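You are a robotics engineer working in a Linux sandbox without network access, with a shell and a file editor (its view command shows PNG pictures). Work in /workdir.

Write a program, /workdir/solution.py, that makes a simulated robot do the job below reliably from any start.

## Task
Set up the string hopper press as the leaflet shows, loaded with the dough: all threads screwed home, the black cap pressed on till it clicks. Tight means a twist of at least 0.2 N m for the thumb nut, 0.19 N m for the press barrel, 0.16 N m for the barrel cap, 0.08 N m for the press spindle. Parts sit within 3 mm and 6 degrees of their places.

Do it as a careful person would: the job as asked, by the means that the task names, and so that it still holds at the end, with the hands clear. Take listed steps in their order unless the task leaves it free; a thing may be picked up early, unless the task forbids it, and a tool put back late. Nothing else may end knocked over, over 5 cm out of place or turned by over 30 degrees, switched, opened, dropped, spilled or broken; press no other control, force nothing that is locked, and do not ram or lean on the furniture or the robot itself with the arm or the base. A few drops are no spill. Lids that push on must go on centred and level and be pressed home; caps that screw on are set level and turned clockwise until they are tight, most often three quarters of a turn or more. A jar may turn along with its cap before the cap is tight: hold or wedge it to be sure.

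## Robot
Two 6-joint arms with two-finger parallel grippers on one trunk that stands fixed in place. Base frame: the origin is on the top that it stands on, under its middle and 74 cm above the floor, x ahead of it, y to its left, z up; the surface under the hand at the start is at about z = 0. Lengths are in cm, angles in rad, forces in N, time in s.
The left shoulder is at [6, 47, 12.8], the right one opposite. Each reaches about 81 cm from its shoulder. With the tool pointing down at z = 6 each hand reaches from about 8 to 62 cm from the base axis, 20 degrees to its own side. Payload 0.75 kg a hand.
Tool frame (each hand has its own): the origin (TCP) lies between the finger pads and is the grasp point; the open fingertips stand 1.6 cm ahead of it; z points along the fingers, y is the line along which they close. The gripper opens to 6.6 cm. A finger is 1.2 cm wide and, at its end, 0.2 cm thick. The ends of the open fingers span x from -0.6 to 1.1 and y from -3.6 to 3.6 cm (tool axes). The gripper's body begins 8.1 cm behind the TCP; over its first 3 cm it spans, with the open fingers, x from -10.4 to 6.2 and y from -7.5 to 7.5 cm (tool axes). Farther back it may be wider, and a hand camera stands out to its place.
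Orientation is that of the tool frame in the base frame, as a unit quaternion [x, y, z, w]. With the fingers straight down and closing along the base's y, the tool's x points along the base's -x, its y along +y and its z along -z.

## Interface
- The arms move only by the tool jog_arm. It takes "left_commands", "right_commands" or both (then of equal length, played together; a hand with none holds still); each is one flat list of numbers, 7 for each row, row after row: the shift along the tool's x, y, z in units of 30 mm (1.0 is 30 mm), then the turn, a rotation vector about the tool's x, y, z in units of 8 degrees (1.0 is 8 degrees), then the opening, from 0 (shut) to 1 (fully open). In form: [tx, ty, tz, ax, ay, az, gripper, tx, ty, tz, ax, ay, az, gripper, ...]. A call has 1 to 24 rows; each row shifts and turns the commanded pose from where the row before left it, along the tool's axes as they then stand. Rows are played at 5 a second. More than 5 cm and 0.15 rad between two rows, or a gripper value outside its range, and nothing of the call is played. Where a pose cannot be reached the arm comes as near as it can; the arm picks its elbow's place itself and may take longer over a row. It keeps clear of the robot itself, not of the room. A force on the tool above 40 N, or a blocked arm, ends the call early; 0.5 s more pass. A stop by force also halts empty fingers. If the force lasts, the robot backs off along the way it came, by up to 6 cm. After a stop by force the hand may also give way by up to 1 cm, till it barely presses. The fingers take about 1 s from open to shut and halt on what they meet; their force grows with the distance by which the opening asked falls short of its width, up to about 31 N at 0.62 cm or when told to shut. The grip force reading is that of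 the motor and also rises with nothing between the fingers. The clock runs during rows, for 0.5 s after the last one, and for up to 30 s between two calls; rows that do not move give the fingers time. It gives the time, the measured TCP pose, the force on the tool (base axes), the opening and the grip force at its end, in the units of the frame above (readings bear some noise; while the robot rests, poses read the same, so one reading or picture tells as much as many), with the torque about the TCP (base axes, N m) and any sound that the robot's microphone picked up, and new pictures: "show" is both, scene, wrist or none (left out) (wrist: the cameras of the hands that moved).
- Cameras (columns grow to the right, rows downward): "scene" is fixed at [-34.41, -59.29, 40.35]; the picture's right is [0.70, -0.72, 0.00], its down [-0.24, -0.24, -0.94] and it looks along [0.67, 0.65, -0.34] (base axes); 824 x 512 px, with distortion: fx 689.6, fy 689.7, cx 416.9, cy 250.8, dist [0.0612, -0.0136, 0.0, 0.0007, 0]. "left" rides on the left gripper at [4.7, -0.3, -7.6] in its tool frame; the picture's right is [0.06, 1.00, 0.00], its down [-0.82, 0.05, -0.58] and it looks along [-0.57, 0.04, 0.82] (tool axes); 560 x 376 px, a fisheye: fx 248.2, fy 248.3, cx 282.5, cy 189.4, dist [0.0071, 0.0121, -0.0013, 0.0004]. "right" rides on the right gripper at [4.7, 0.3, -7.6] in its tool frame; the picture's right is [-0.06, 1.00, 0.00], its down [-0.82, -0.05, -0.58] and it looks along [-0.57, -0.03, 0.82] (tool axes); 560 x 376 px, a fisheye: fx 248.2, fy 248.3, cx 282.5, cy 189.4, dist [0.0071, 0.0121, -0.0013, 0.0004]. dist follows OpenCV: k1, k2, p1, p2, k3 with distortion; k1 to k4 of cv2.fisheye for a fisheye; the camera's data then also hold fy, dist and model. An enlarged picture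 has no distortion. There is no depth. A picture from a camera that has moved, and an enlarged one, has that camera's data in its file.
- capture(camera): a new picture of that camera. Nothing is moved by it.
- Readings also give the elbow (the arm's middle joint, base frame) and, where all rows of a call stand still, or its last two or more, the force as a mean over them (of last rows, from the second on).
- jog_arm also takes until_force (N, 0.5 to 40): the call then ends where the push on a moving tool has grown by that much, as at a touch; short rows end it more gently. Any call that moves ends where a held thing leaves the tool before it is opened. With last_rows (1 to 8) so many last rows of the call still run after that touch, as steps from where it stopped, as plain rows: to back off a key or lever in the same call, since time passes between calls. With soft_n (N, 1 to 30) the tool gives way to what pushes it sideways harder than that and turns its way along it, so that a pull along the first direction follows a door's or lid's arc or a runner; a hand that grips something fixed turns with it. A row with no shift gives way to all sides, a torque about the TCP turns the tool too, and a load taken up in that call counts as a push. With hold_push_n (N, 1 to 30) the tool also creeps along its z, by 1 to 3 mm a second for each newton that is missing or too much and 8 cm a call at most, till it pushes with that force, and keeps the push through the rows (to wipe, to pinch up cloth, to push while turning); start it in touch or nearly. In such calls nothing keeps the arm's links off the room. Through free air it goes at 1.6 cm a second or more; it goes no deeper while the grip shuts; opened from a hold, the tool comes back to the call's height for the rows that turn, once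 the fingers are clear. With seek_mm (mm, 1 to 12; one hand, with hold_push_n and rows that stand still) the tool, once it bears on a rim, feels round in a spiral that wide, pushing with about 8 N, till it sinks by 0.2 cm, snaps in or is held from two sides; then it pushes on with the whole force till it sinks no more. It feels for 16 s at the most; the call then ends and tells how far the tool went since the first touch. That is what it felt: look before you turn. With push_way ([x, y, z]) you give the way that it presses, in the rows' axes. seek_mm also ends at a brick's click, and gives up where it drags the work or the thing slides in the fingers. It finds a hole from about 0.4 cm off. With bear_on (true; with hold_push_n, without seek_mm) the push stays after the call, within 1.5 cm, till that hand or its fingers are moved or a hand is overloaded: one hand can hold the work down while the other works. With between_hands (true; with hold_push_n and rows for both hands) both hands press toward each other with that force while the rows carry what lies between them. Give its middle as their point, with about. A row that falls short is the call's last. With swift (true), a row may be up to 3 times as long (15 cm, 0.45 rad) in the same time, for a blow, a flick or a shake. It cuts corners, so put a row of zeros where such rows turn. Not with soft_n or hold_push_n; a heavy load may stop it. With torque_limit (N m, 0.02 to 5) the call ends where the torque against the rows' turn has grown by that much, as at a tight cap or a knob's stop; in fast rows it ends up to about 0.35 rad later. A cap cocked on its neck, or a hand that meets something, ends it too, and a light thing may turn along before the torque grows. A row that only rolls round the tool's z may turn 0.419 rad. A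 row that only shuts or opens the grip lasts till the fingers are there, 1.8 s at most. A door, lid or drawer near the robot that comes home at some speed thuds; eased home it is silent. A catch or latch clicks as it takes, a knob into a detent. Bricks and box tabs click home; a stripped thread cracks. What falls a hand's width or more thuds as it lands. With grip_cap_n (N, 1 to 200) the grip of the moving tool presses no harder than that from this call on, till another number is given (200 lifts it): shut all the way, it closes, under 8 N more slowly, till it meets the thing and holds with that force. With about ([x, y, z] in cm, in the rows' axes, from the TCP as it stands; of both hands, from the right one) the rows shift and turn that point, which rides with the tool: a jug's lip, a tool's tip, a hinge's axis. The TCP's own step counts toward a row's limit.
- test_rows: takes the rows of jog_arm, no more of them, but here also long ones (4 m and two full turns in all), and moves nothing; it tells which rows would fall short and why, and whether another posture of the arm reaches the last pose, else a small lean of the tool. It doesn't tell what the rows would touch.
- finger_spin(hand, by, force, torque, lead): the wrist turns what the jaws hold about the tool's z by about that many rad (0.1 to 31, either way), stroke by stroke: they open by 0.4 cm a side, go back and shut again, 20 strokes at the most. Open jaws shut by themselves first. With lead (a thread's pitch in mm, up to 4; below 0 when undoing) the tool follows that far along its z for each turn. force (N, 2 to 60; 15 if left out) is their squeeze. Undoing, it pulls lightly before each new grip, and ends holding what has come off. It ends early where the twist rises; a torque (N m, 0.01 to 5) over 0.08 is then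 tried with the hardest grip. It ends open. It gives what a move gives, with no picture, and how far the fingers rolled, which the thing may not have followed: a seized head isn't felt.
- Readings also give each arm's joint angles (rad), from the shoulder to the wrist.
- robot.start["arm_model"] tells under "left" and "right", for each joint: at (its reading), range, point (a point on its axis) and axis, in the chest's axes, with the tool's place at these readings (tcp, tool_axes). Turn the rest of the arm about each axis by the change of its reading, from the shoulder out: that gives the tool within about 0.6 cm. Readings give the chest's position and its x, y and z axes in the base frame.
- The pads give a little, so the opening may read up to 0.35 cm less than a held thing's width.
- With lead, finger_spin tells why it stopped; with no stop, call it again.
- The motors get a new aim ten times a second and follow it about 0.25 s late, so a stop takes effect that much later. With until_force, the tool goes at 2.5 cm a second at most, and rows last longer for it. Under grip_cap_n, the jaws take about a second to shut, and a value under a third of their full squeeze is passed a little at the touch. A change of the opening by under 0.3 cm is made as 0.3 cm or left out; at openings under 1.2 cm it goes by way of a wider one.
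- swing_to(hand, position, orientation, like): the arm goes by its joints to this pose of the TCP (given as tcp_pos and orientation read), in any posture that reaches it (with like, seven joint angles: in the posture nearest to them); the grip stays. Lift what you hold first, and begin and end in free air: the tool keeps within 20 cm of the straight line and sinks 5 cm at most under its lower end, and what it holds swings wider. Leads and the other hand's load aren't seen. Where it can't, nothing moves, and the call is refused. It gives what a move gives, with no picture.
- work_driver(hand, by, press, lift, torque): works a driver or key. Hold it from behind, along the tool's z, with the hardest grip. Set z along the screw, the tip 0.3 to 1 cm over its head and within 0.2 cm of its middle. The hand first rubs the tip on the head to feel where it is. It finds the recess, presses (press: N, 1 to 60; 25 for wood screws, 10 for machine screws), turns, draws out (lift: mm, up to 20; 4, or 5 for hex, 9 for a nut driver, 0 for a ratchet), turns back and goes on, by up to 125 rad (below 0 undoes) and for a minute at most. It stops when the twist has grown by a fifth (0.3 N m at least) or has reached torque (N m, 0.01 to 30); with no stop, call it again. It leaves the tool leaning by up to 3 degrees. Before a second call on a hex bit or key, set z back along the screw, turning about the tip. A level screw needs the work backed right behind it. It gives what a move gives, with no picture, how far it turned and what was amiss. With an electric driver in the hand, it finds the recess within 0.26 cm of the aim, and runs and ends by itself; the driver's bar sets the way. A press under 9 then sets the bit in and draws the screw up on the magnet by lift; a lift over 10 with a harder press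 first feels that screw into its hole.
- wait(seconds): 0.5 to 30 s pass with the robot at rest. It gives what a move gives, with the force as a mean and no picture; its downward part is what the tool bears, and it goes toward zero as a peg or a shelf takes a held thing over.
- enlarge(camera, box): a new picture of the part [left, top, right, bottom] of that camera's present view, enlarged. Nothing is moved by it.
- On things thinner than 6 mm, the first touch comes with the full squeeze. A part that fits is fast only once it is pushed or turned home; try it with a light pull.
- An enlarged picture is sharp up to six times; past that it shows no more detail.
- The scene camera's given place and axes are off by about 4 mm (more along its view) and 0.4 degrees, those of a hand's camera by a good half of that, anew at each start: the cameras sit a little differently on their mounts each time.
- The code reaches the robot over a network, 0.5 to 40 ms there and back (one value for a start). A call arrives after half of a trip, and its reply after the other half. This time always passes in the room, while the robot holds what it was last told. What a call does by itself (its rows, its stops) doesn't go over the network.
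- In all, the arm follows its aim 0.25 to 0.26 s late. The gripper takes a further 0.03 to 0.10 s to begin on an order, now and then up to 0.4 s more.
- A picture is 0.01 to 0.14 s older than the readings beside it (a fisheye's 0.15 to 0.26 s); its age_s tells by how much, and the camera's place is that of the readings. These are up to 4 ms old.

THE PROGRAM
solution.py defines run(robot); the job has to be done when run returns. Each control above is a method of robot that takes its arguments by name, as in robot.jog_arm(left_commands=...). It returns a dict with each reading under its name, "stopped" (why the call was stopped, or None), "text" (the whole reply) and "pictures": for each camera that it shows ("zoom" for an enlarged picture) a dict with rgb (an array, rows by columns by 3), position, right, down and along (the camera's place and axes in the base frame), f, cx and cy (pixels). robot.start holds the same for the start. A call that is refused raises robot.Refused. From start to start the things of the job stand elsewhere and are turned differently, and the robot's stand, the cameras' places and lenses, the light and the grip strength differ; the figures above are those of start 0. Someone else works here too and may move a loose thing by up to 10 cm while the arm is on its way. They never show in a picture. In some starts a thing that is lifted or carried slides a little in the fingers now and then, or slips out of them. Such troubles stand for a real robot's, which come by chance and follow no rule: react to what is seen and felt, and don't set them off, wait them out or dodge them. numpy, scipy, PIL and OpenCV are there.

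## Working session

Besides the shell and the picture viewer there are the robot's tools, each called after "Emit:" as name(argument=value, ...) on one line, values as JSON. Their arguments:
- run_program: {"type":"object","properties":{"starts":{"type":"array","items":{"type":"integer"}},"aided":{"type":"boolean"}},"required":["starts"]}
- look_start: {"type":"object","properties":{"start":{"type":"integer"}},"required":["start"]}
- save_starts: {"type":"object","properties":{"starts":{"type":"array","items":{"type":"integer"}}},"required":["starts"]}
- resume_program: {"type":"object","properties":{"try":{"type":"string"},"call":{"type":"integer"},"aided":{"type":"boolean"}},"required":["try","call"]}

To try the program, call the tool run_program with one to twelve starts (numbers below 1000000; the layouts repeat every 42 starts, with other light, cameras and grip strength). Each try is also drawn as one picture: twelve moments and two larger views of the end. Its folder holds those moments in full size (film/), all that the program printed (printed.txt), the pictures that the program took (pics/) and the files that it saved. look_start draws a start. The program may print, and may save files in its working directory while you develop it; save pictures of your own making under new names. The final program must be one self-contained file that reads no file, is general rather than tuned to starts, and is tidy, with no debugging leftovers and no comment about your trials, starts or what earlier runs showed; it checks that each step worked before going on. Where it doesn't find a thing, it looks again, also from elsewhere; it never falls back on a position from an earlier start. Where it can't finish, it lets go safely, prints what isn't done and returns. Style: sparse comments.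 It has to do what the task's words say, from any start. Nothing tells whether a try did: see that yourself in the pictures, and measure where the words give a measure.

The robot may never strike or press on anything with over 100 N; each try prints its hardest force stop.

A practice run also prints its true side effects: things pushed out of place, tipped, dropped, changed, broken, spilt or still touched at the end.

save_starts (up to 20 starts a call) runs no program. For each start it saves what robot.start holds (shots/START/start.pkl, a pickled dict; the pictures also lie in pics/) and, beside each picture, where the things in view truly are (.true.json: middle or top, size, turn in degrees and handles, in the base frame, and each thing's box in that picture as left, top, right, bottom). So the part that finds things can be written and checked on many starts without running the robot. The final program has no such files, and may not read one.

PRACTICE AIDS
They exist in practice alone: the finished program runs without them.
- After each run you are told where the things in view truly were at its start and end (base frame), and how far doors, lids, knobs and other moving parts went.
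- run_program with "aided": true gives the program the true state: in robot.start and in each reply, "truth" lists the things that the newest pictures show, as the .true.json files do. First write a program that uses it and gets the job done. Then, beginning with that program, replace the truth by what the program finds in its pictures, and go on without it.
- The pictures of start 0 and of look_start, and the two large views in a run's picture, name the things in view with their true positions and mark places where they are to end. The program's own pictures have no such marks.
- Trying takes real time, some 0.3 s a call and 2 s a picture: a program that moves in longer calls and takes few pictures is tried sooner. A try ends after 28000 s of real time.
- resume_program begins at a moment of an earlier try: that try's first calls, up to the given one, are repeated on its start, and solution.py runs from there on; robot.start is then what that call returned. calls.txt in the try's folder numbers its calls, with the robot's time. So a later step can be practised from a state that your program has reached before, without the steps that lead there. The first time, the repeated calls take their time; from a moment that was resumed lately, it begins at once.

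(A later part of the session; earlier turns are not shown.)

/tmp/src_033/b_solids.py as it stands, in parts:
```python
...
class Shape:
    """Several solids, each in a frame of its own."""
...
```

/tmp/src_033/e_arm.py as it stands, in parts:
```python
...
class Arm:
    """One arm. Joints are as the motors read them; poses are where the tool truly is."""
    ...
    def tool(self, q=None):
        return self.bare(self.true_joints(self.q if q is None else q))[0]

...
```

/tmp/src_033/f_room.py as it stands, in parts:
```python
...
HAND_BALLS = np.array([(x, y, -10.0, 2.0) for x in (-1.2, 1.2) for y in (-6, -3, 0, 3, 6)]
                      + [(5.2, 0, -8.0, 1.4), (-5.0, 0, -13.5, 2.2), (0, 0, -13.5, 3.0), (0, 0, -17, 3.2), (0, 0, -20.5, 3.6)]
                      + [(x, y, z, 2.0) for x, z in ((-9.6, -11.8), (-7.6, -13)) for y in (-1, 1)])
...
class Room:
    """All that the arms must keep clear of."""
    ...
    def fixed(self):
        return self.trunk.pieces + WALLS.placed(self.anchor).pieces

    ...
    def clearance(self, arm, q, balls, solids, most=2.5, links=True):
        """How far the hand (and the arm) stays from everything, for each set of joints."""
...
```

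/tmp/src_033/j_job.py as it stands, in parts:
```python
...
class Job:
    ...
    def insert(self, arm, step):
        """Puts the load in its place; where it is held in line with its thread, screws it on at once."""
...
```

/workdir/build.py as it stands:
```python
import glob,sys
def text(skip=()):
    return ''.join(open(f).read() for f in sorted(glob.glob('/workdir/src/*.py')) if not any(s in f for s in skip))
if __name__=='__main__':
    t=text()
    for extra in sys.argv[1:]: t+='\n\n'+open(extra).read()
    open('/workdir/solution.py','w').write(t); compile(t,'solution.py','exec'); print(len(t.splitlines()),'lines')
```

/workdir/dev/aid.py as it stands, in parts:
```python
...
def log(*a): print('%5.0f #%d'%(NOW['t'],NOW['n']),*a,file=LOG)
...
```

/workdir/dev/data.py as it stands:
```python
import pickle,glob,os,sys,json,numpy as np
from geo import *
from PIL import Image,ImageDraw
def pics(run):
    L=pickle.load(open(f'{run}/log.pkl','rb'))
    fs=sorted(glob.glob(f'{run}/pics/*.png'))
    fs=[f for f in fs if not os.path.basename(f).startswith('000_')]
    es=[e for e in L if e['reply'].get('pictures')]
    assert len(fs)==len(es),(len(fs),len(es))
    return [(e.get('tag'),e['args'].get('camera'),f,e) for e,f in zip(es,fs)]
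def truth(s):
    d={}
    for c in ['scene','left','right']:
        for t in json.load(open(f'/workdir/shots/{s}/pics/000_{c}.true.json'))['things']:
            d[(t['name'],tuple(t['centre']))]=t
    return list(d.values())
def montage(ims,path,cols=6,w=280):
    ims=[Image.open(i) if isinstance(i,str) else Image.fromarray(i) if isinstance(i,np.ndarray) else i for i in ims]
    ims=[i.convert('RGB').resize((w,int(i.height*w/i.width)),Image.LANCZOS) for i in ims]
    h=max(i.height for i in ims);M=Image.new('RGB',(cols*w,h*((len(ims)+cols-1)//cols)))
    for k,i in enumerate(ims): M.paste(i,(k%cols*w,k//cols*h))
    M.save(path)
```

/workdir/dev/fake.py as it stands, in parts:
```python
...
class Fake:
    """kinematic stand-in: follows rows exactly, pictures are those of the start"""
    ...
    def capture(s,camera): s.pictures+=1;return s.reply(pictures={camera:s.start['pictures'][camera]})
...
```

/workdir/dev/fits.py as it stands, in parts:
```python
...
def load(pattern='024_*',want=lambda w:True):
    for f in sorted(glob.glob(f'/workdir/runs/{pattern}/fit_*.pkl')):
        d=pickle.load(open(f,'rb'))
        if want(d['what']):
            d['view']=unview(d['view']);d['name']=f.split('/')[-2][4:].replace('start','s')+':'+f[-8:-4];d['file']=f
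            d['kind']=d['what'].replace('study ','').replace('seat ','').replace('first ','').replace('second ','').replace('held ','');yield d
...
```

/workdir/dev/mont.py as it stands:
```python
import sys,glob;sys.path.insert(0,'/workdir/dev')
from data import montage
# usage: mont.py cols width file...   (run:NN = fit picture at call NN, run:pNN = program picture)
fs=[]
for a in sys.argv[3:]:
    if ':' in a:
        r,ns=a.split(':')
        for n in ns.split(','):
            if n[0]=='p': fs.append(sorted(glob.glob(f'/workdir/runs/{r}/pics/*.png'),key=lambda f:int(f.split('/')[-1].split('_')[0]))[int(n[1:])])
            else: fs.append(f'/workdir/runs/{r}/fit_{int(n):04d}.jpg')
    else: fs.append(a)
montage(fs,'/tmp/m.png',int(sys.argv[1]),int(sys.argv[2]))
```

```bash
cd /workdir && cat > /tmp/a.py <<'E'
import sys;sys.path.insert(0,'/workdir/dev')
from fake import *
np.set_printoptions(precision=2,suppress=True,linewidth=200)
S=pickle.load(open('runs/033_start53/state_steel_disc.pkl','rb'))
r=Fake(11);r.start=S['start'];arms=[];arms+=[Arm(r,h,arms) for h in('left','right')];room=Room(arms)
for a,d in zip(arms,S['arms']): a.faults=d['faults'];a.q=d['q']
room.anchor=S['anchor']
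q0=np.array([-1.48,0.42,1.4,-0.05,1.32,0]);rolls=np.linspace(-2.85,2.85,39)
q=np.array([np.r_[q0[:5],x] for x in rolls])
print(arms[0].tool(q0))
print(np.c_[rolls,room.clearance(arms[0],q,HAND_BALLS,Shape(*room.fixed()),links=False)].T)
E
python /tmp/a.py; ls runs/033_start53/film; grep -n "pull\|station\|TROUBLE\|anchor\|found" runs/033_start53/log.txt | head -40 | cut -c1-170
```

```text
[[-0.05  1.   -0.01  9.15]
 [ 1.    0.05 -0.01  0.08]
 [-0.01 -0.01 -1.   10.24]
 [ 0.    0.    0.    1.  ]]
[[-2.85 -2.7  -2.55 -2.4  -2.25 -2.1  -1.95 -1.8  -1.65 -1.5  -1.35 -1.2  -1.05 -0.9  -0.75 -0.6  -0.45 -0.3  -0.15  0.    0.15  0.3   0.45  0.6   0.75  0.9   1.05  1.2   1.35  1.5   1.65  1.8
   1.95  2.1   2.25  2.4   2.55  2.7   2.85]
 [ 1.35  1.58  2.05  2.5   2.5   2.5   2.5   2.5   2.34  2.28  2.43  2.5   2.5   2.5   2.5   2.39  1.82  1.45  1.33  1.48  1.37  1.35  1.6   2.08  2.5   2.5   1.18 -0.13 -1.16 -1.6  -1.53 -1.44
  -0.61  0.61  1.98  2.5   2.36  1.79  1.43]]
00_0s.png
01_57s.png
02_150s.png
03_271s.png
04_428s.png
05_654s.png
06_997s.png
07_1228s.png
08_1528s.png
09_1899s.png
10_2597s.png
11_3004s.png
16:  181 #152 found star disc 1.75 [11. 23.  1.] ERR [0.06 0.06 0.14] tilt 1/0 dyaw -0
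17:  181 #152 found cap 1.70 [ 37. -35.   3.] ERR [-0.04 -0.01  0.08] tilt 0/0
18:  181 #152 found noodle disc 1.70 [21. 24.  2.] ERR [0.11 0.04 0.14] tilt 0/0 dyaw 0
19:  181 #152 found ribbon disc 1.69 [25. 43.  1.] ERR [ 0.19  0.04 -0.05] tilt 1/0 dyaw -0
20:  181 #152 found wheel 1.67 [ 35. -16.   2.] ERR [ 0.07  0.16 -0.11] tilt 0/0 dyaw -0
21:  181 #152 found bridge 1.62 [46. 38.  2.] ERR [ 0.31  0.11 -0.2 ] tilt 0/0 dyaw -0
22:  181 #152 found saucer 1.61 [35. 42.  2.] ERR [ 0.2  -0.01 -0.01] tilt 0/0
23:  181 #152 found dough 1.59 [ 27. -17.   3.] ERR [ 0.07  0.01 -0.05] tilt 1/0
24:  181 #152 found nut 1.42 [35. 29.  1.] ERR [ 0.18 -0.02 -0.39] tilt 1/0
25:  181 #152 found barrel 1.41 [ 47. -15.   3.] ERR [ 0.1   0.13 -0.33] tilt 93/94
26:  181 #152 found steel disc 1.41 [ 19. -12.   1.] ERR [-0.02  0.06  0.15] tilt 19/19
27:  181 #152 found nut 1.40 [31. 20.  2.] ERR [-0.07 -0.34 -0.17] tilt 0/0
28:  181 #152 found black cap 1.36 [ 37. -24.   2.] ERR [-0.01 -0.   -0.07] tilt 0/0
29:  181 #152 found piston 1.33 [ 24. -32.   2.] ERR [-0.03 -0.02  0.02] tilt 1/0
30:  181 #152 found spindle 1.02 [ 25. -26.   2.] ERR [-0.01  0.06  0.24] tilt 80/80
37:  215 #153 anchor [0.03 0.07] yaw -0.2 bridge [[46.0, 37.5, 2.6]] lost []
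39:  221 #157 station l 0.69 n449 [-0.04  0.06  0.15] [-0.2  0.2 -0.2] ERR [0.04 0.59 0.15] tilt 0/0 dyaw -0
40:  230 #161 pull l off [-1.16 -0.27 -0.16] [ 0.2 -0.2 -0.2] gap 1.55 sq 20.9 F [ 1.  4. -8.]
41:  239 #168 station l 0.75 n382 [-0.2   0.31  0.14] [-0.3  0.   3.7] ERR [-0.    0.55  0.14] tilt 0/0 dyaw 0
42:  249 #173 station l 0.70 n420 [ 0.04 -0.06 -0.1 ] [-0.1  0.1 -0.2] ERR [0.04 0.5  0.04] tilt 0/0 dyaw -0
43:  257 #177 pull l off [-0.94  0.42 -0.18] [ 0.2 -0.4 -0.1] gap 1.55 sq 21.2 F [ 7. -8. -4.]
44:  266 #184 station l 0.71 n416 [-0.28 -0.64  0.2 ] [-0.2 -0.   5.9] ERR [0.  0.6 0.2] tilt 0/0 dyaw 0
54:  309 #210 station l 0.80 n271 [ 0.1   0.04 -0.02] [0.2 0.1 0. ] ERR [0.11 0.63 0.18] tilt 0/0 dyaw 0
62:  324 #226 station l 0.78 n338 [-0.09 -0.02  0.02] [-0.  -0.1 -0. ] ERR [0.01 0.61 0.2 ] tilt 0/0 dyaw 0
77:  362 #280 station l 0.73 n353 [ 0.01 -0.1  -0.08] [-0.1 -0.3  0. ] ERR [0.02 0.55 0.15] tilt 0/0 dyaw 0
85:  375 #294 station l 0.67 n609 [-0.04  0.04  0.1 ] [0.1 0.4 0. ] ERR [0.01 0.58 0.25] tilt 0/0 dyaw 0
100:  413 #370 station l 0.62 n430 [ 0.03 -0.02 -0.13] [0.  0.1 0. ] ERR [0.06 0.63 0.17] tilt 0/0 dyaw 0
108:  428 #387 station l 0.59 n550 [0.   0.04 0.07] [ 0.2  0.1 -0. ] ERR [0.08 0.65 0.24] tilt 0/0 dyaw 0
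123:  469 #428 station l 0.73 n323 [ 0.02 -0.05 -0.1 ] [-0.3 -0.1 -0. ] ERR [0.1  0.64 0.17] tilt 0/0 dyaw -0
131:  489 #447 station l 0.53 n418 [-0.05 -0.04  0.09] [ 0.1 -0.  -0.4] ERR [0.04 0.59 0.26] tilt 0/0 dyaw -0
146:  534 #478 station l 0.63 n388 [-0.06  0.11 -0.2 ] [-0.2  0.1 -0.6] ERR [-0.01  0.74  0.11] tilt 0/0 dyaw -1
155:  563 #507 station l 0.58 n534 [ 0.09 -0.09  0.12] [-0.3  0.   0.3] ERR [0.08 0.68 0.23] tilt 0/0 dyaw -1
170:  611 #540 station l 0.57 n696 [-0.09 -0.01 -0.12] [-0.   0.   0.1] ERR [-0.03  0.69  0.15] tilt 0/0 dyaw -0
241:  760 #704 TROUBLE the first nut is not seen between the fingers 
242:  762 #706 station l 0.53 n525 [-0.02 -0.18  0.16] [-0.  -0.2 -0.8] ERR [0.03 0.61 0.3 ] tilt 0/0 dyaw -1
248:  774 #712 station r 0.54 n731 [ 0.   -0.06 -0.27] [-0.2  0.1 -0.7] ERR [ 0.    0.56 -0.02] tilt 0/0 dyaw -1
256:  795 #736 TROUBLE the first nut is not seen between the fingers 
257:  798 #738 station r 0.49 n689 [-0.12 -0.31 -0.01] [ 0.2 -0.5 -1.1] ERR [ 0.05  0.64 -0.04] tilt 0/0 dyaw -1
263:  806 #744 station r 0.54 n740 [-0.03  0.07 -0.05] [ 0.1  0.6 -0.1] ERR [ 0.08  0.66 -0.09] tilt 0/0 dyaw -1
271:  830 #771 TROUBLE the first nut is not seen between the fingers 
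```

```bash
cd /workdir && sed -n 168,300p runs/033_start53/log.txt | grep -v "tighten \[ *\(5\|6\|7\|9\|10\|11\|13\|14\|15\|17\|18\|19\|21\|22\|23\|25\)\." | cut -c1-140
```

```text
  603 #536 held first nut l 0.32 n169 [-0.06  0.01  0.  ] [-0.1  2.2 -0.2] 
  603 #536 held first nut l 0.31 n185 [-0.27  0.01  0.09] [ -0.6 -38.4  -1.1] 
  611 #540 station l 0.57 n696 [-0.09 -0.01 -0.12] [-0.   0.   0.1] ERR [-0.03  0.69  0.15] tilt 0/0 dyaw -0
  611 #541 mate l 0.65 n110 [-0.02  0.01  0.09] [0.2 0.1 0.1] 
  611 #542 held first nut l 0.32 n135 [-0.05  0.01  0.08] [-0.4 -0.6 -0.1] 
  611 #542 held first nut l 0.38 n156 [-0.19 -0.01  0.04] [  1.4 -41.3   2.3] 
  617 #548 held first nut l 0.26 n135 [-0.01 -0.    0.03] [-0.4 -0.4  0.3] 
  617 #548 held first nut l 0.28 n136 [ 0.   -0.    0.01] [-0.6  0.   0.2] 
  617 #548 hover l off [ 0.03 -0.01 -0.02] [ 0.1  0.  -0.1] gap 2.63 sq 20.9 F [ 1. -1. -1.]
  619 #549 dip l off [0.01 0.04 0.01] [ 0.6  0.2 -0.1] gap 2.63 sq 20.8 F [-1.  2.  1.] 0.5
  620 #550 sink l off [ 0.05  0.03 -0.  ] [-0.1  0.   0.3] gap 2.63 sq 21.4 F [  6. -12.   0.] 0.05
  621 #552 held first nut l 0.29 n136 [-0.03  0.    0.04] [-0.3  0.9  0.1] 
  621 #552 held first nut l 0.28 n136 [-0.04  0.01  0.05] [-0.6  0.6 -0. ] 
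  625 #554 stroke [0.] z 10.27 q5 0.12 T 0.02 gap 2.66 sq 22 [-2.  3.  2.]
  629 #556 stroke [0.] z 10.04 q5 2.83 T 0.05 gap 2.66 sq 21 [ 2. -4.  7.]
  629 #556 height [0.25 0.86] z 10.04 q5 2.83 T 0.05 gap 2.66 sq 21 [ 2. -4.  7.]
  635 #562 regrip l 0.44 n402 [ 0.05 -0.07  0.4 ] [-0.  -0.1  0. ] 
  637 #564 centred l off [-0.05  0.   -0.05] [-0.  -0.5 -0.1] gap 4.03 sq 0.0 F [-1.  6. -1.]
  642 #568 stroke [0.] z 10.00 q5 -0.01 T 0.05 gap 2.63 sq 21 [ 0. -0.  3.]
  647 #570 stroke [0.] z 9.84 q5 2.84 T 0.05 gap 2.63 sq 20 [-0.  2.  7.]
  647 #570 height [0.3  1.77] z 9.84 q5 2.84 T 0.05 gap 2.63 sq 20 [-0.  2.  7.]
  653 #576 regrip l 0.37 n399 [-0.05  0.07  0.24] [-0. -0. -0.] 
  658 #582 centred l off [ 0.    0.01 -0.11] [-0.1  0.  -0.2] gap 4.03 sq 0.1 F [-0.  2. -2.]
  664 #586 stroke [0.] z 9.92 q5 -0.01 T 0.02 gap 2.66 sq 21 [ 2. -7.  9.]
  667 #588 stroke [0.] z 9.82 q5 2.84 T 0.02 gap 2.63 sq 21 [ 0. -1.  7.]
  667 #588 height [0.33 2.67] z 9.82 q5 2.84 T 0.02 gap 2.63 sq 21 [ 0. -1.  7.]
  673 #594 regrip l 0.42 n394 [-0.02  0.05  0.09] [-0. -0.  0.] 
  675 #596 centred l off [-0.04  0.   -0.03] [-0.2  0.1 -0. ] gap 4.03 sq 0.0 F [ 2. -2.  1.]
  680 #600 stroke [0.] z 9.74 q5 -0.01 T 0.03 gap 2.63 sq 21 [-0.  1.  1.]
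  684 #602 stroke [0.] z 9.63 q5 2.84 T 0.05 gap 2.66 sq 21 [ 2. -4. 11.]
  684 #602 height [0.06 3.57] z 9.63 q5 2.84 T 0.05 gap 2.66 sq 21 [ 2. -4. 11.]
  690 #608 regrip l 0.31 n401 [-0.03  0.04  0.23] [-0. -0. -0.] 
  692 #610 centred l off [-0.02  0.    0.02] [-0.   0.2 -0.1] gap 4.03 sq 0.0 F [-1.  1. -1.]
  697 #614 stroke [0.] z 9.80 q5 -0.00 T 0.03 gap 2.66 sq 21 [-2.  2.  2.]
  701 #616 stroke [0.] z 9.71 q5 2.84 T 0.03 gap 2.63 sq 21 [-0.  1. 11.]
  701 #616 height [0.1  4.48] z 9.71 q5 2.84 T 0.03 gap 2.63 sq 21 [-0.  1. 11.]
  707 #622 regrip l 0.31 n394 [-0.01 -0.01  0.13] [-0.1  0.  -0. ] 
  707 #622 centred l off [-0.04 -0.01 -0.05] [-0.2  0.1  0. ] gap 4.03 sq 0.0 F [-1.  3. -0.]
  712 #626 stroke [0.] z 9.68 q5 0.00 T 0.01 gap 2.66 sq 21 [-1.  5.  5.]
  716 #628 stroke [0.] z 9.60 q5 2.84 T 0.02 gap 2.66 sq 21 [ 2. -3. 11.]
  716 #628 height [0.05 5.38] z 9.60 q5 2.84 T 0.02 gap 2.66 sq 21 [ 2. -3. 11.]
  722 #634 regrip l 0.40 n394 [-0.03  0.04  0.05] [-0. -0.  0.] 
  725 #637 centred l off [-0.03  0.06  0.  ] [-0.2  0.1 -0.2] gap 4.03 sq 0.0 F [-3.  6.  0.]
  730 #641 stroke [0.] z 9.51 q5 -0.00 T 0.03 gap 2.63 sq 21 [-2.  1.  2.]
  733 #643 stroke [1.] z 9.45 q5 0.90 T -0.15 gap 2.66 sq 21 [-1.  3.  0.]
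  734 #646 tighten [   4.  133. -176.] z 9.46 q5 0.89 T 0.06 gap 2.66 sq 22 [-2.  5. -7.]
  737 #654 tighten [   8.  133. -176.] z 9.56 q5 0.98 T 0.25 gap 2.66 sq 21 [-2.  5. -6.]
  740 #662 tighten [  12.  133. -176.] z 9.60 q5 1.08 T 0.26 gap 2.70 sq 21 [-0.  4. -6.]
  743 #670 tighten [  16.  132. -176.] z 9.63 q5 1.18 T 0.28 gap 2.70 sq 21 [ 1. -2. -3.]
  746 #678 tighten [  20.  132. -176.] z 9.60 q5 1.29 T 0.08 gap 2.66 sq 21 [ 3. -2. -2.]
  749 #686 tighten [  24.  132. -176.] z 9.62 q5 1.39 T 0.20 gap 2.59 sq 21 [ 5. -4. -0.]
  751 #690 tighten [  26.  132. -176.] z 9.61 q5 1.44 T 0.19 gap 2.63 sq 21 [ 4. -5. -0.]
  752 #692 tighten [  27.  131. -176.] z 9.62 q5 1.46 T 0.18 gap 2.63 sq 20 [ 2.  2. -6.]
  752 #694 tighten [  28.  131. -176.] z 9.66 q5 1.49 T 0.23 gap 2.63 sq 21 [ 2.  1. -6.]
  753 #696 tighten [  29.  131. -176.] z 9.72 q5 1.51 T 0.23 gap 2.52 sq 21 [-0.  4. -7.]
  754 #697 height [0.12 5.98] z 9.72 q5 1.51 T -0.06 gap 2.52 sq 21 [ 4. -3. -3.]
  760 #704 regrip l 0.08 n388 [-0.15 -0.28 -0.05] [ 0. -0. -0.] 
  760 #704 TROUBLE the first nut is not seen between the fingers 
  762 #706 station l 0.53 n525 [-0.02 -0.18  0.16] [-0.  -0.2 -0.8] ERR [0.03 0.61 0.3 ] tilt 0/0 dyaw -1
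  762 #707 mate l 0.59 n669 [-0.03  0.05 -0.05] [ 0.3 -0.1  0.5] 
  762 #707 seat first nut l 0.33 n189 [ 0.15 -0.12  0.01] [ -1.4  -3.  -13.5] ERR [0.15 0.04 0.45] tilt 3/0
  762 #707 verify l [0.28 0.01 0.74 0.  ] [-0.1  0.1  0. ]
  762 #707 verify l [0.28 0.01 0.74 0.  ] [-0.1  0.1  0. ]
  762 #707 verify l [0.28 0.01 0.74 0.  ] [-0.1  0.1  0. ]
  774 #712 station r 0.54 n731 [ 0.   -0.06 -0.27] [-0.2  0.1 -0.7] ERR [ 0.    0.56 -0.02] tilt 0/0 dyaw -1
  777 #716 regrip r 0.31 n486 [-0.01  0.09 -0.04] [ 0.1  0.  -0. ] 
  781 #719 centred r off [-0.01  0.03 -0.06] [-0.3  0.2 -0. ] gap 4.10 sq 0.0 F [-1. -1. -3.]
  785 #723 stroke [1.] z 9.52 q5 -2.78 T -0.24 gap 2.63 sq 21 [3. 2. 1.]
  787 #726 tighten [   4.  129. -178.] z 9.54 q5 -2.80 T 0.05 gap 2.56 sq 21 [ 2. -1. -9.]
  788 #729 height [0.2  5.99] z 9.54 q5 -2.79 T -0.15 gap 2.52 sq 21 [ 2.  3. -8.]
  795 #736 regrip r 0.08 n494 [ 0.04 -0.36 -0.11] [-0.  0. -0.] 
  795 #736 TROUBLE the first nut is not seen between the fingers 
  798 #738 station r 0.49 n689 [-0.12 -0.31 -0.01] [ 0.2 -0.5 -1.1] ERR [ 0.05  0.64 -0.04] tilt 0/0 dyaw -1
  798 #739 mate r 0.76 n320 [-0.01 -0.09  0.  ] [-0.2 -0.1 -0.5] 
  798 #739 seat first nut r 0.33 n246 [ 0.05  0.05 -0.14] [ 0.1  0.6 -0.1] ERR [0.04 0.09 0.06] tilt 0/0
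  798 #739 verify l [0.15 0.31 0.13 0.  ] [-0.06 -0.05 -0.14]
  798 #739 verify l [0.15 0.31 0.13 0.  ] [-0.06 -0.05 -0.14]
  798 #739 verify l [0.15 0.31 0.13 0.  ] [-0.06 -0.05 -0.14]
  806 #744 station r 0.54 n740 [-0.03  0.07 -0.05] [ 0.1  0.6 -0.1] ERR [ 0.08  0.66 -0.09] tilt 0/0 dyaw -1
  809 #748 regrip r 0.27 n488 [ 0.    0.01 -0.03] [ 0.1 -0.  -0. ] 
  816 #754 centred r off [0.   0.01 0.06] [ 0.1 -0.  -0.1] gap 4.03 sq 0.0 F [ 1. -1. -1.]
  820 #758 stroke [1.] z 9.33 q5 -2.75 T -0.22 gap 2.63 sq 22 [ 1. -2. -0.]
  822 #761 tighten [   4.  127. -180.] z 9.33 q5 -2.77 T 0.18 gap 2.56 sq 21 [ 2.  3. -2.]
  823 #764 height [-0.  6.] z 9.33 q5 -2.76 T -0.06 gap 2.52 sq 21 [-1. -4. -5.]
  830 #771 regrip r 0.07 n492 [-0.1  -0.02 -0.2 ] [-0. -0. -0.] 
  830 #771 TROUBLE the first nut is not seen between the fingers 
  832 #773 station r 0.51 n701 [-0.07 -0.36  0.08] [ 0.2 -0.6 -1. ] ERR [ 0.06  0.59 -0.02] tilt 0/0 dyaw -0
  832 #774 mate r 0.75 n333 [-0.01 -0.09 -0.01] [-0.2 -0.  -0.5] 
  832 #774 seat first nut r 0.34 n250 [0.05 0.03 0.04] [-0.5  0.1  0.2] ERR [-0.03  0.02  0.04] tilt 1/0
  832 #774 verify l [0.14 0.08 0.12 0.  ] [-0.06 -0.04  0.04]
  832 #774 verify l [0.14 0.08 0.12 0.  ] [-0.06 -0.04  0.04]
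  832 #774 verify l [0.14 0.08 0.12 0.  ] [-0.06 -0.04  0.04]
  842 #779 station r 0.52 n738 [-0.04  0.03  0.05] [-0.1  0.6  0.1] ERR [0.09 0.58 0.01] tilt 0/0 dyaw -0
  844 #783 regrip r 0.30 n490 [0.01 0.03 0.09] [ 0.  -0.1  0. ] 
  849 #786 centred r off [ 0.01  0.03 -0.16] [ 0.  -0.3  0.1] gap 4.03 sq 0.0 F [ 2.  9. -0.]
  852 #790 stroke [1.] z 9.08 q5 -2.75 T -0.14 gap 2.66 sq 21 [3. 5. 2.]
  854 #793 tighten [  4. 126. 180.] z 9.08 q5 -2.76 T 0.12 gap 2.63 sq 21 [ -1.  -4. -10.]
  857 #801 tighten [  8. 126. 180.] z 9.18 q5 -2.67 T 0.22 gap 2.66 sq 21 [-0. -4. -8.]
  860 #809 tighten [ 12. 125. 180.] z 9.20 q5 -2.57 T 0.20 gap 2.66 sq 21 [ 3.  5. -6.]
  863 #817 tighten [ 16. 125. 180.] z 9.25 q5 -2.46 T 0.13 gap 2.63 sq 21 [ -1.  -4. -10.]
  866 #825 tighten [ 20. 125. 179.] z 9.24 q5 -2.36 T 0.11 gap 2.59 sq 21 [ 5.  8. -2.]
```

```bash
cd /workdir && python dev/mont.py 2 700 runs/033_start53/film/02_150s.png runs/033_start53/film/03_271s.png runs/033_start53/film/04_428s.png runs/033_start53/film/05_654s.png
```

```text
(no output)
```

View /tmp/m.png

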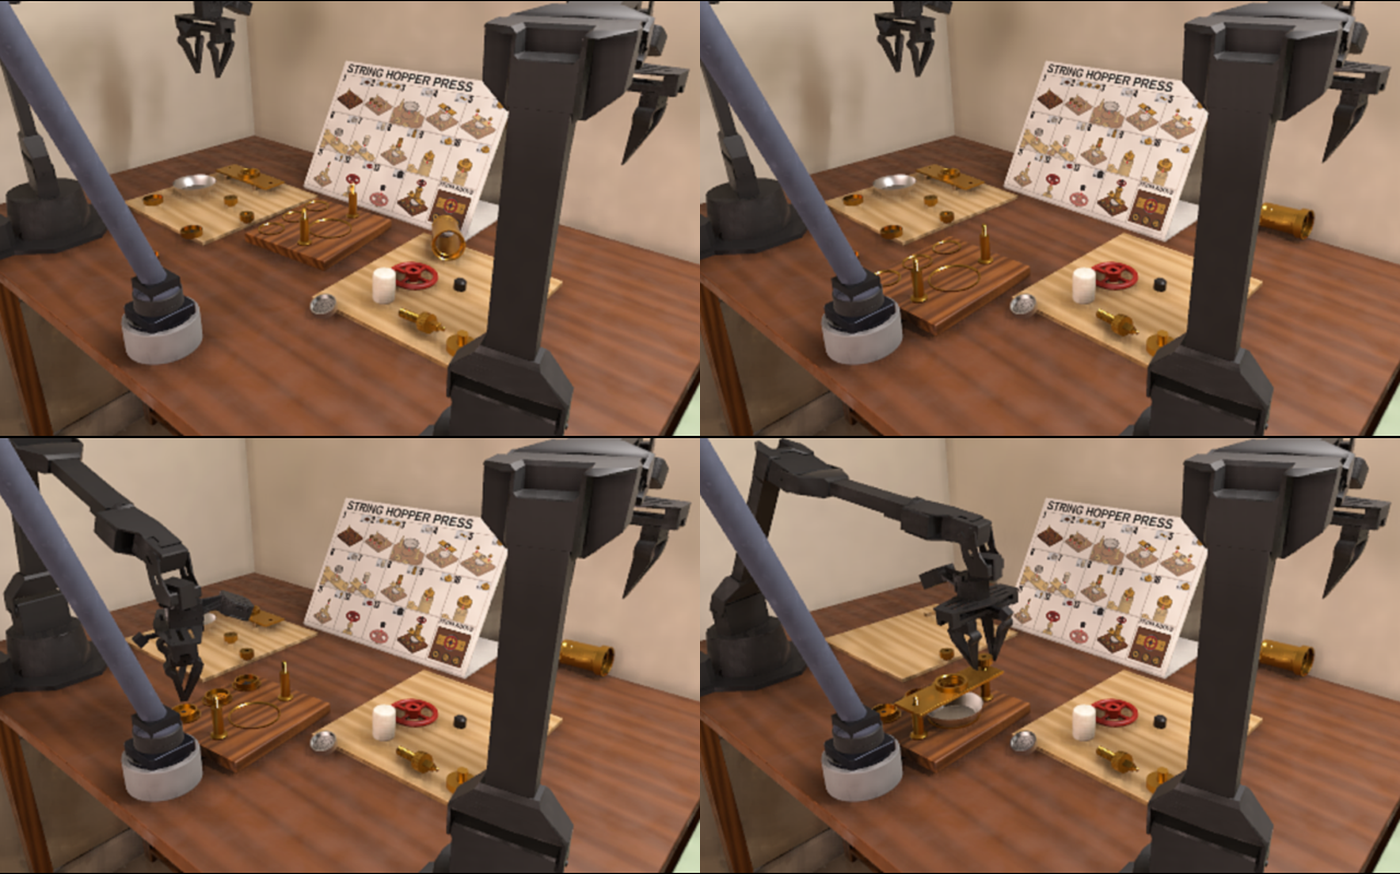

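```bash
cd /workdir && ls runs/033_start53/pics/*.png | sed 's/.*\///' | awk -F_ '$1>=133 && $1<=200' | grep -v zoom | sort -n | tr '\n' ' '; sed -n 128,186p runs/033_start53/calls.txt | tr '\n' ';'; cat > /tmp/a.py <<'E'
import pickle,numpy as np
np.set_printoptions(precision=2,suppress=True,linewidth=200)
C=pickle.load(open('runs/033_start53/calls.pkl','rb'))
print()
for c in C:
    if 128<=c[0]<=186: print(c[0],c[1],c[2],c[4],c[5])
E
python /tmp/a.py
```

```text
134_right.png 145_right.png 151_right.png 157_right.png 166_right.png 172_right.png 181_left.png 193_left.png 199_left.png 128 165.1 s jog_arm;129 165.8 s jog_arm;130 165.8 s capture;131 166.2 s enlarge;132 167.0 s jog_arm;133 169.5 s jog_arm;134 170.2 s jog_arm;135 170.2 s capture;136 170.7 s enlarge;137 170.7 s enlarge;138 170.7 s enlarge;139 170.8 s enlarge;140 170.8 s enlarge;141 170.8 s enlarge;142 175.1 s jog_arm;143 175.9 s jog_arm;144 175.9 s capture;145 176.2 s enlarge;146 176.3 s enlarge;147 180.6 s jog_arm;148 181.3 s jog_arm;149 181.3 s capture;150 181.7 s enlarge;151 181.7 s enlarge;152 181.7 s enlarge;153 215.3 s jog_arm;154 216.2 s jog_arm;155 220.3 s jog_arm;156 221.0 s jog_arm;157 221.0 s capture;158 222.1 s jog_arm;159 224.4 s jog_arm;160 225.7 s jog_arm;161 230.2 s jog_arm;162 231.1 s jog_arm;163 232.2 s jog_arm;164 234.6 s jog_arm;165 235.7 s jog_arm;166 238.0 s jog_arm;167 238.7 s jog_arm;168 238.7 s capture;169 243.2 s jog_arm;170 244.2 s jog_arm;171 248.3 s jog_arm;172 249.2 s jog_arm;173 249.2 s capture;174 250.2 s jog_arm;175 252.6 s jog_arm;176 253.9 s jog_arm;177 257.4 s jog_arm;178 258.3 s jog_arm;179 259.6 s jog_arm;180 262.0 s jog_arm;181 263.1 s jog_arm;182 265.0 s jog_arm;183 265.8 s jog_arm;184 265.8 s capture;185 270.2 s jog_arm;186 271.1 s jog_arm;
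128 right follow [ 1.06 -0.13  1.61 -0.01  1.65 -2.1 ] [-0.5 -0.1  0.2]
129 right rest [ 1.06 -0.13  1.61 -0.01  1.65 -2.1 ] [1.9 1.8 1. ]
132 right grip [ 1.06 -0.13  1.61 -0.01  1.65 -2.1 ] [0.83 1.76 0.69]
133 right follow [ 0.55  0.09  1.35 -0.01  1.69 -2.1 ] [-7.1 -4.  -5.6]
134 right rest [ 0.55  0.09  1.35 -0.01  1.69 -2.1 ] [-0.7 -0.5 -1.2]
142 right follow [ 0.55  0.09  1.35 -0.01  1.69  0.  ] [-0.1  0.4 -0.1]
143 right rest [ 0.55  0.09  1.35 -0.01  1.69  0.  ] [-1.1 -0.8 -2.1]
147 right follow [ 0.55  0.09  1.36 -0.01  1.69  2.1 ] [4.3 2.4 2.3]
148 right rest [ 0.55  0.09  1.36 -0.01  1.69  2.1 ] [0.3 0.7 0.1]
153 right follow [ 0.21 -0.04  1.47 -0.01  1.7   0.27] [8.5 2.3 3.1]
154 left grip [-0.18 -0.02  1.46 -0.04  1.73 -0.21] [-0.64 -0.13  0.23]
155 left follow [-1.03  0.54  1.18 -0.04  1.44  0.18] [-4.3  7.9 -0.7]
156 left rest [-1.03  0.54  1.18 -0.04  1.44  0.18] [-0.4  0.9 -1.8]
158 left follow [-1.03  0.53  1.19 -0.05  1.43  0.19] [  6.7 -11.4   1.8]
159 left follow [-1.03  0.58  1.31 -0.05  1.26  0.19] [ 0.8 -2.4  4.5]
160 left grip [-1.03  0.58  1.31 -0.05  1.27  0.18] [-3.84  5.83  0.9 ]
161 left follow [-1.3   0.52  1.4  -0.04  1.23 -0.08] [ 1.4  3.9 -8.1]
162 left rest [-1.3   0.52  1.4  -0.04  1.23 -0.08] [-0.5  1.4 -5.4]
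163 left grip [-1.3   0.52  1.4  -0.04  1.23 -0.08] [-0.14  1.35 -1.91]
164 left follow [-1.3   0.46  1.29 -0.04  1.4  -0.08] [-0.3  0.8 -4.4]
165 left grip [-1.3   0.46  1.29 -0.04  1.4  -0.08] [-0.21  1.27 -4.5 ]
166 left follow [-1.17  0.5   1.05 -0.04  1.61  0.76] [-4.8 11.2 -5.3]
167 left rest [-1.17  0.5   1.05 -0.04  1.61  0.76] [ 0.4 -1.6  0. ]
169 left follow [-0.18 -0.04  1.46 -0.04  1.73 -0.22] [ 6.3 -1.2  2.3]
170 left grip [-0.18 -0.04  1.46 -0.04  1.73 -0.22] [ 5.85 -1.39  1.3 ]
171 left follow [-1.03  0.66  0.96 -0.04  1.54  0.59] [-7.  11.4 -1.5]
172 left rest [-1.03  0.66  0.95 -0.04  1.54  0.6 ] [ 3.7 -8.   2.5]
174 left follow [-1.03  0.67  0.96 -0.04  1.52  0.59] [ 0.9 -2.1  2.7]
175 left follow [-1.03  0.7   1.09 -0.05  1.36  0.59] [ 0.6 -2.4  2.8]
176 left grip [-1.03  0.7   1.09 -0.05  1.36  0.59] [ 1.12 -2.4   6.16]
177 left follow [-1.18  0.56  1.35 -0.03  1.24  0.44] [ 7.1 -7.8 -4.2]
178 left rest [-1.18  0.56  1.35 -0.03  1.25  0.44] [ 1.  -1.7 -2.4]
179 left grip [-1.18  0.56  1.35 -0.03  1.25  0.45] [ 0.34 -0.93 -1.44]
180 left follow [-1.18  0.5   1.24 -0.03  1.41  0.44] [ 0.   0.7 -5.3]
181 left grip [-1.18  0.49  1.24 -0.03  1.42  0.44] [ 1.54 -3.3  -3.2 ]
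182 left follow [-1.31  0.36  1.26 -0.04  1.54  0.22] [ 2.7 -7.7 -1.4]
183 left rest [-1.31  0.36  1.26 -0.04  1.54  0.22] [ 1.2 -2.6 -0.8]
185 left follow [-0.19 -0.04  1.46 -0.04  1.73 -0.22] [ 8.6 -2.7  4. ]
186 left grip [-0.19 -0.04  1.46 -0.04  1.73 -0.22] [ 8.48 -2.13  3.31]
```

```bash
cd /workdir && ls runs/033_start53/pics/*.png | sed 's/.*\///' | awk -F_ '$1>=150 && $1<=225' | grep -v zoom | sort -n | tr '\n' ' '; P=runs/033_start53/pics; python dev/mont.py 3 560 $P/157_right.png $P/166_right.png $P/172_right.png $P/181_left.png $P/193_left.png $P/199_left.png
```

```text
151_right.png 157_right.png 166_right.png 172_right.png 181_left.png 193_left.png 199_left.png 211_left.png 
```

View /tmp/m.png

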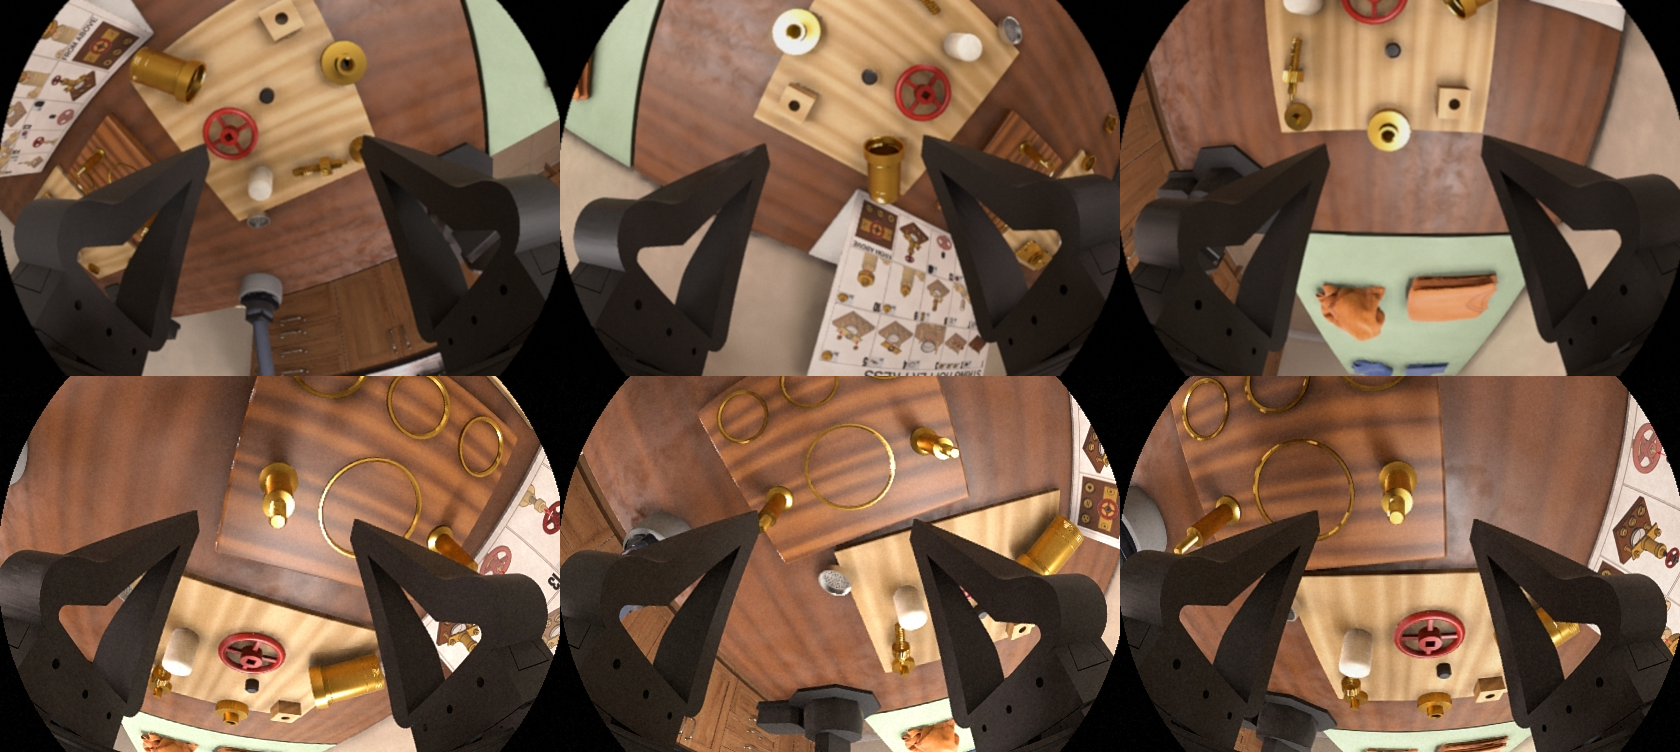

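```bash
cd /workdir && cat runs/033_start53/printed.txt | cut -c1-600 | head -20; ls runs/033_start53 | grep -v "fit_\|looks_"; grep -n " board " runs/033_start53/log.txt | cut -c1-150; cat > /tmp/a.py <<'E'
import sys;sys.path.insert(0,'/workdir/dev')
from fake import *
np.set_printoptions(precision=2,suppress=True,linewidth=200)
S=pickle.load(open('runs/033_start53/state_base.pkl','rb'));print(S['base'],S['boards'])
S2=pickle.load(open('runs/033_start53/state_star_disc.pkl','rb'));print(S2['base'])
for f in sorted(glob.glob('runs/033_start53/looks_*.pkl'))[:3]:
    T=pickle.load(open(f,'rb'))['truth'];print(f,{k:(v[0]['centre'],v[0]['yaw']) for k,v in T.items() if k in('barrel','spindle','cap','wheel','black cap','piston','dough')})
print([(t['name'],t['centre'],t.get('size')) for t in S['start'].get('truth',[])])
E
python /tmp/a.py
```

```text
crash
calls.pkl
calls.txt
film
film.png
log.txt
pics
printed.txt
solution.py
state_barrel.pkl
state_base.pkl
state_bridge.pkl
state_dough.pkl
state_first_nut.pkl
state_noodle_disc.pkl
state_ribbon_disc.pkl
state_saucer.pkl
state_second_nut.pkl
state_star_disc.pkl
state_steel_disc.pkl
14:  181 #152 board l 0.77 n632 [-0.01 -0.06 -0.02] [-0.   0.  -0.2] 
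15:  181 #152 board r 0.77 n698 [ 0.11  0.04 -0.02] [-0.  -0.  -0.1] 
453: 1360 #1434 board l 0.91 n636 [-0.03  0.07 -0.02] [-0.  0.  0.] 
454: 1360 #1434 board r 0.86 n694 [-0.01 -0.05 -0.02] [-0.  -0.   0.1] 
471: 1602 #1608 board l 0.91 n634 [ 0.09 -0.06 -0.02] [-0.  0. -0.] 
472: 1602 #1608 board r 0.85 n696 [-0.04 -0.01 -0.01] [ 0.  -0.   0.1] 
487: 2003 #1856 board l 0.89 n638 [-0.03  0.04 -0.03] [-0.   0.  -0.1] 
488: 2003 #1856 board r 0.84 n695 [-0.01 -0.03 -0.02] [-0. -0.  0.] 
503: 2425 #2120 board l 0.87 n639 [ 0.1  -0.09 -0.02] [-0.   0.  -0.2] 
504: 2425 #2120 board r 0.85 n691 [ 0.02  0.   -0.  ] [-0.  -0.  -0.1] 
519: 2822 #2372 board l 0.88 n640 [ 0.05  0.07 -0.03] [-0.   0.   0.1] 
520: 2822 #2372 board r 0.84 n697 [ 0.01  0.02 -0.01] [-0.   0.   0.2] 
[[-1.    0.08  0.   37.66]
 [-0.08 -1.    0.    7.31]
 [ 0.    0.    1.    0.  ]
 [ 0.    0.    0.    1.  ]] [array([[ 1.  ,  0.01,  0.  , -0.09],
       [-0.01,  1.  ,  0.  ,  0.13],
       [-0.  , -0.  ,  1.  , -0.  ],
       [ 0.  ,  0.  ,  0.  ,  1.  ]]), array([[ 1.  ,  0.01, -0.  ,  0.16],
       [-0.01,  1.  ,  0.  ,  0.15],
       [ 0.  , -0.  ,  1.  , -0.03],
       [ 0.  ,  0.  ,  0.  ,  1.  ]])]
[[-1.    0.07 -0.   16.61]
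 [-0.07 -1.    0.    3.89]
 [-0.    0.    1.    0.2 ]
 [ 0.    0.    0.    1.  ]]
runs/033_start53/looks_0152.pkl {'dough': ([27.1, -16.9, 3.3], 5.0), 'piston': ([24.1, -32.4, 2.3], -64.0), 'wheel': ([35.2, -16.5, 1.7], -90.0), 'barrel': ([47.2, -15.0, 3.6], 37.0), 'cap': ([37.0, -34.6, 2.6], 118.0), 'spindle': ([24.7, -25.6, 2.2], 82.0), 'black cap': ([37.5, -23.9, 1.7], -97.0)}
runs/033_start53/looks_1349.pkl {'dough': ([16.2, -0.5, 10.6], -27.0), 'piston': ([24.1, -32.4, 2.3], -64.0), 'wheel': ([35.2, -16.5, 1.7], -90.0), 'barrel': ([72.3, -29.7, 2.7], 175.0), 'cap': ([37.0, -34.6, 2.6], 118.0), 'spindle': ([23.9, -25.4, 2.2], 152.0), 'black cap': ([37.5, -23.9, 1.7], -97.0)}
runs/033_start53/looks_1371.pkl {'dough': ([16.2, -0.5, 10.6], -27.0), 'piston': ([24.1, -32.4, 2.3], -64.0), 'wheel': ([35.2, -16.5, 1.7], -90.0), 'barrel': ([72.3, -29.7, 2.7], 175.0), 'cap': ([37.0, -34.6, 2.6], 118.0), 'spindle': ([23.9, -25.4, 2.2], 152.0), 'black cap': ([37.5, -23.9, 1.7], -97.0)}
[('press base', [37.6, 6.8, 4.5], [21.0, 18.8, 9.0]), ('steel saucer', [34.5, 42.0, 1.9], [9.2, 9.2, 2.0]), ('press bridge', [46.0, 37.5, 2.6], [17.6, 5.6, 1.4]), ('steel disc', [19.5, -11.6, 1.1], [4.0, 4.0, 1.1]), ('star disc', [10.9, 22.5, 0.6], [4.0, 4.0, 1.1]), ('ribbon disc', [24.7, 42.8, 1.5], [4.0, 4.0, 1.1]), ('noodle disc', [21.0, 23.9, 1.5], [4.0, 4.0, 1.1]), ('dough roll', [27.1, -16.9, 3.3], [3.4, 3.4, 4.8]), ('press piston', [24.1, -32.4, 2.3], [4.0, 4.0, 2.8]), ('hand wheel', [35.2, -16.5, 1.7], [8.2, 8.2, 1.6]), ('thumb nut', [34.5, 29.5, 1.8], [2.8, 2.8, 1.8]), ('thumb nut', [31.4, 20.6, 1.8], [2.8, 2.8, 1.8]), ('press barrel', [47.2, -15.0, 3.6], [5.7, 5.7, 8.5]), ('barrel cap', [37.0, -34.6, 2.6], [5.7, 5.7, 3.3]), ('press spindle', [24.7, -25.6, 2.2], [2.8, 2.8, 8.3]), ('wheel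 cap', [37.5, -23.9, 1.7], [2.0, 2.0, 1.6])]
```

```bash
cd /workdir && cat > dev/watch.py <<'E'
_w=Arm.call
def _watch(self,name,**k):
    r=_w(self,name,**k)
    if name=='jog_arm':
        T=self.robot.capture(camera='scene').get('truth') or []
        log('WATCH',sys._getframe(2).f_code.co_name,[(t['name'][-6:],t['centre'],t['yaw']) for t in T if t['name'] in('press barrel','press spindle','press base')])
    return r
Arm.call=_watch
E
cat > dev/cfg.py <<'E'
CAP=200;RESUME=('033_start53','base');UNTIL='ribbon disc'
E
python build.py dev/aid.py dev/watch.py dev/cfg.py
```

```text
2826 lines
```

Emit:
resume_program(try="033_start53", call=153, aided=true)

```text
start 53: the program ran to its end; ended at 335 s after 144 calls; force stops 0; side effects: none; picture: runs/035_start53/film.png
truly, at the start (base frame, cm): press base middle [37.6, 6.8, 4.5], turned -175.0 degrees; steel saucer middle [34.5, 42.0, 1.9], turned -90.0 degrees; press bridge middle [46.0, 37.5, 2.6], turned -90.0 degrees; steel disc middle [19.5, -11.6, 1.1], turned 143.0 degrees; star disc middle [10.9, 22.5, 0.6], turned 89.0 degrees; ribbon disc middle [24.7, 42.8, 1.5], turned 7.0 degrees; noodle disc middle [21.0, 23.9, 1.5], turned 175.0 degrees; dough roll middle [27.1, -16.9, 3.3], turned 5.0 degrees; press piston middle [24.1, -32.4, 2.3], turned -64.0 degrees; hand wheel middle [35.2, -16.5, 1.7], turned -90.0 degrees; thumb nut middle [34.5, 29.5, 1.8], turned -61.0 degrees; thumb nut middle [31.4, 20.6, 1.8], turned -2.0 degrees; press barrel middle [47.2, -15.0, 3.6], turned 37.0 degrees; barrel cap middle [37.0, -34.6, 2.6], turned 118.0 degrees; press spindle middle [24.7, -25.6, 2.2], turned 82.0 degrees; wheel cap middle [37.5, -23.9, 1.7], turned -97.0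 degrees
truly, at the end (base frame, cm): press base middle [16.8, 3.5, 4.5], turned -177.0 degrees; steel saucer middle [34.5, 42.0, 1.9], turned -90.0 degrees; press bridge middle [46.0, 37.5, 2.6], turned -90.0 degrees; steel disc middle [19.5, -11.6, 1.1], turned 143.0 degrees; star disc middle [23.1, 10.2, 2.8], turned 63.0 degrees; ribbon disc middle [24.7, 42.8, 1.5], turned 7.0 degrees; noodle disc middle [21.0, 23.9, 1.5], turned 175.0 degrees; dough roll middle [27.1, -16.9, 3.3], turned 5.0 degrees; press piston middle [24.1, -32.4, 2.3], turned -64.0 degrees; hand wheel middle [35.2, -16.5, 1.7], turned -90.0 degrees; thumb nut middle [34.5, 29.5, 1.8], turned -61.0 degrees; thumb nut middle [31.4, 20.6, 1.8], turned -2.0 degrees; press barrel middle [72.3, -29.7, 2.7], turned 175.0 degrees; barrel cap middle [37.0, -34.6, 2.6], turned 118.0 degrees; press spindle middle [23.9, -25.4, 2.2], turned 152.0 degrees; wheel cap middle [37.5, -23.9, 1.7], turned -97.0 degrees
```

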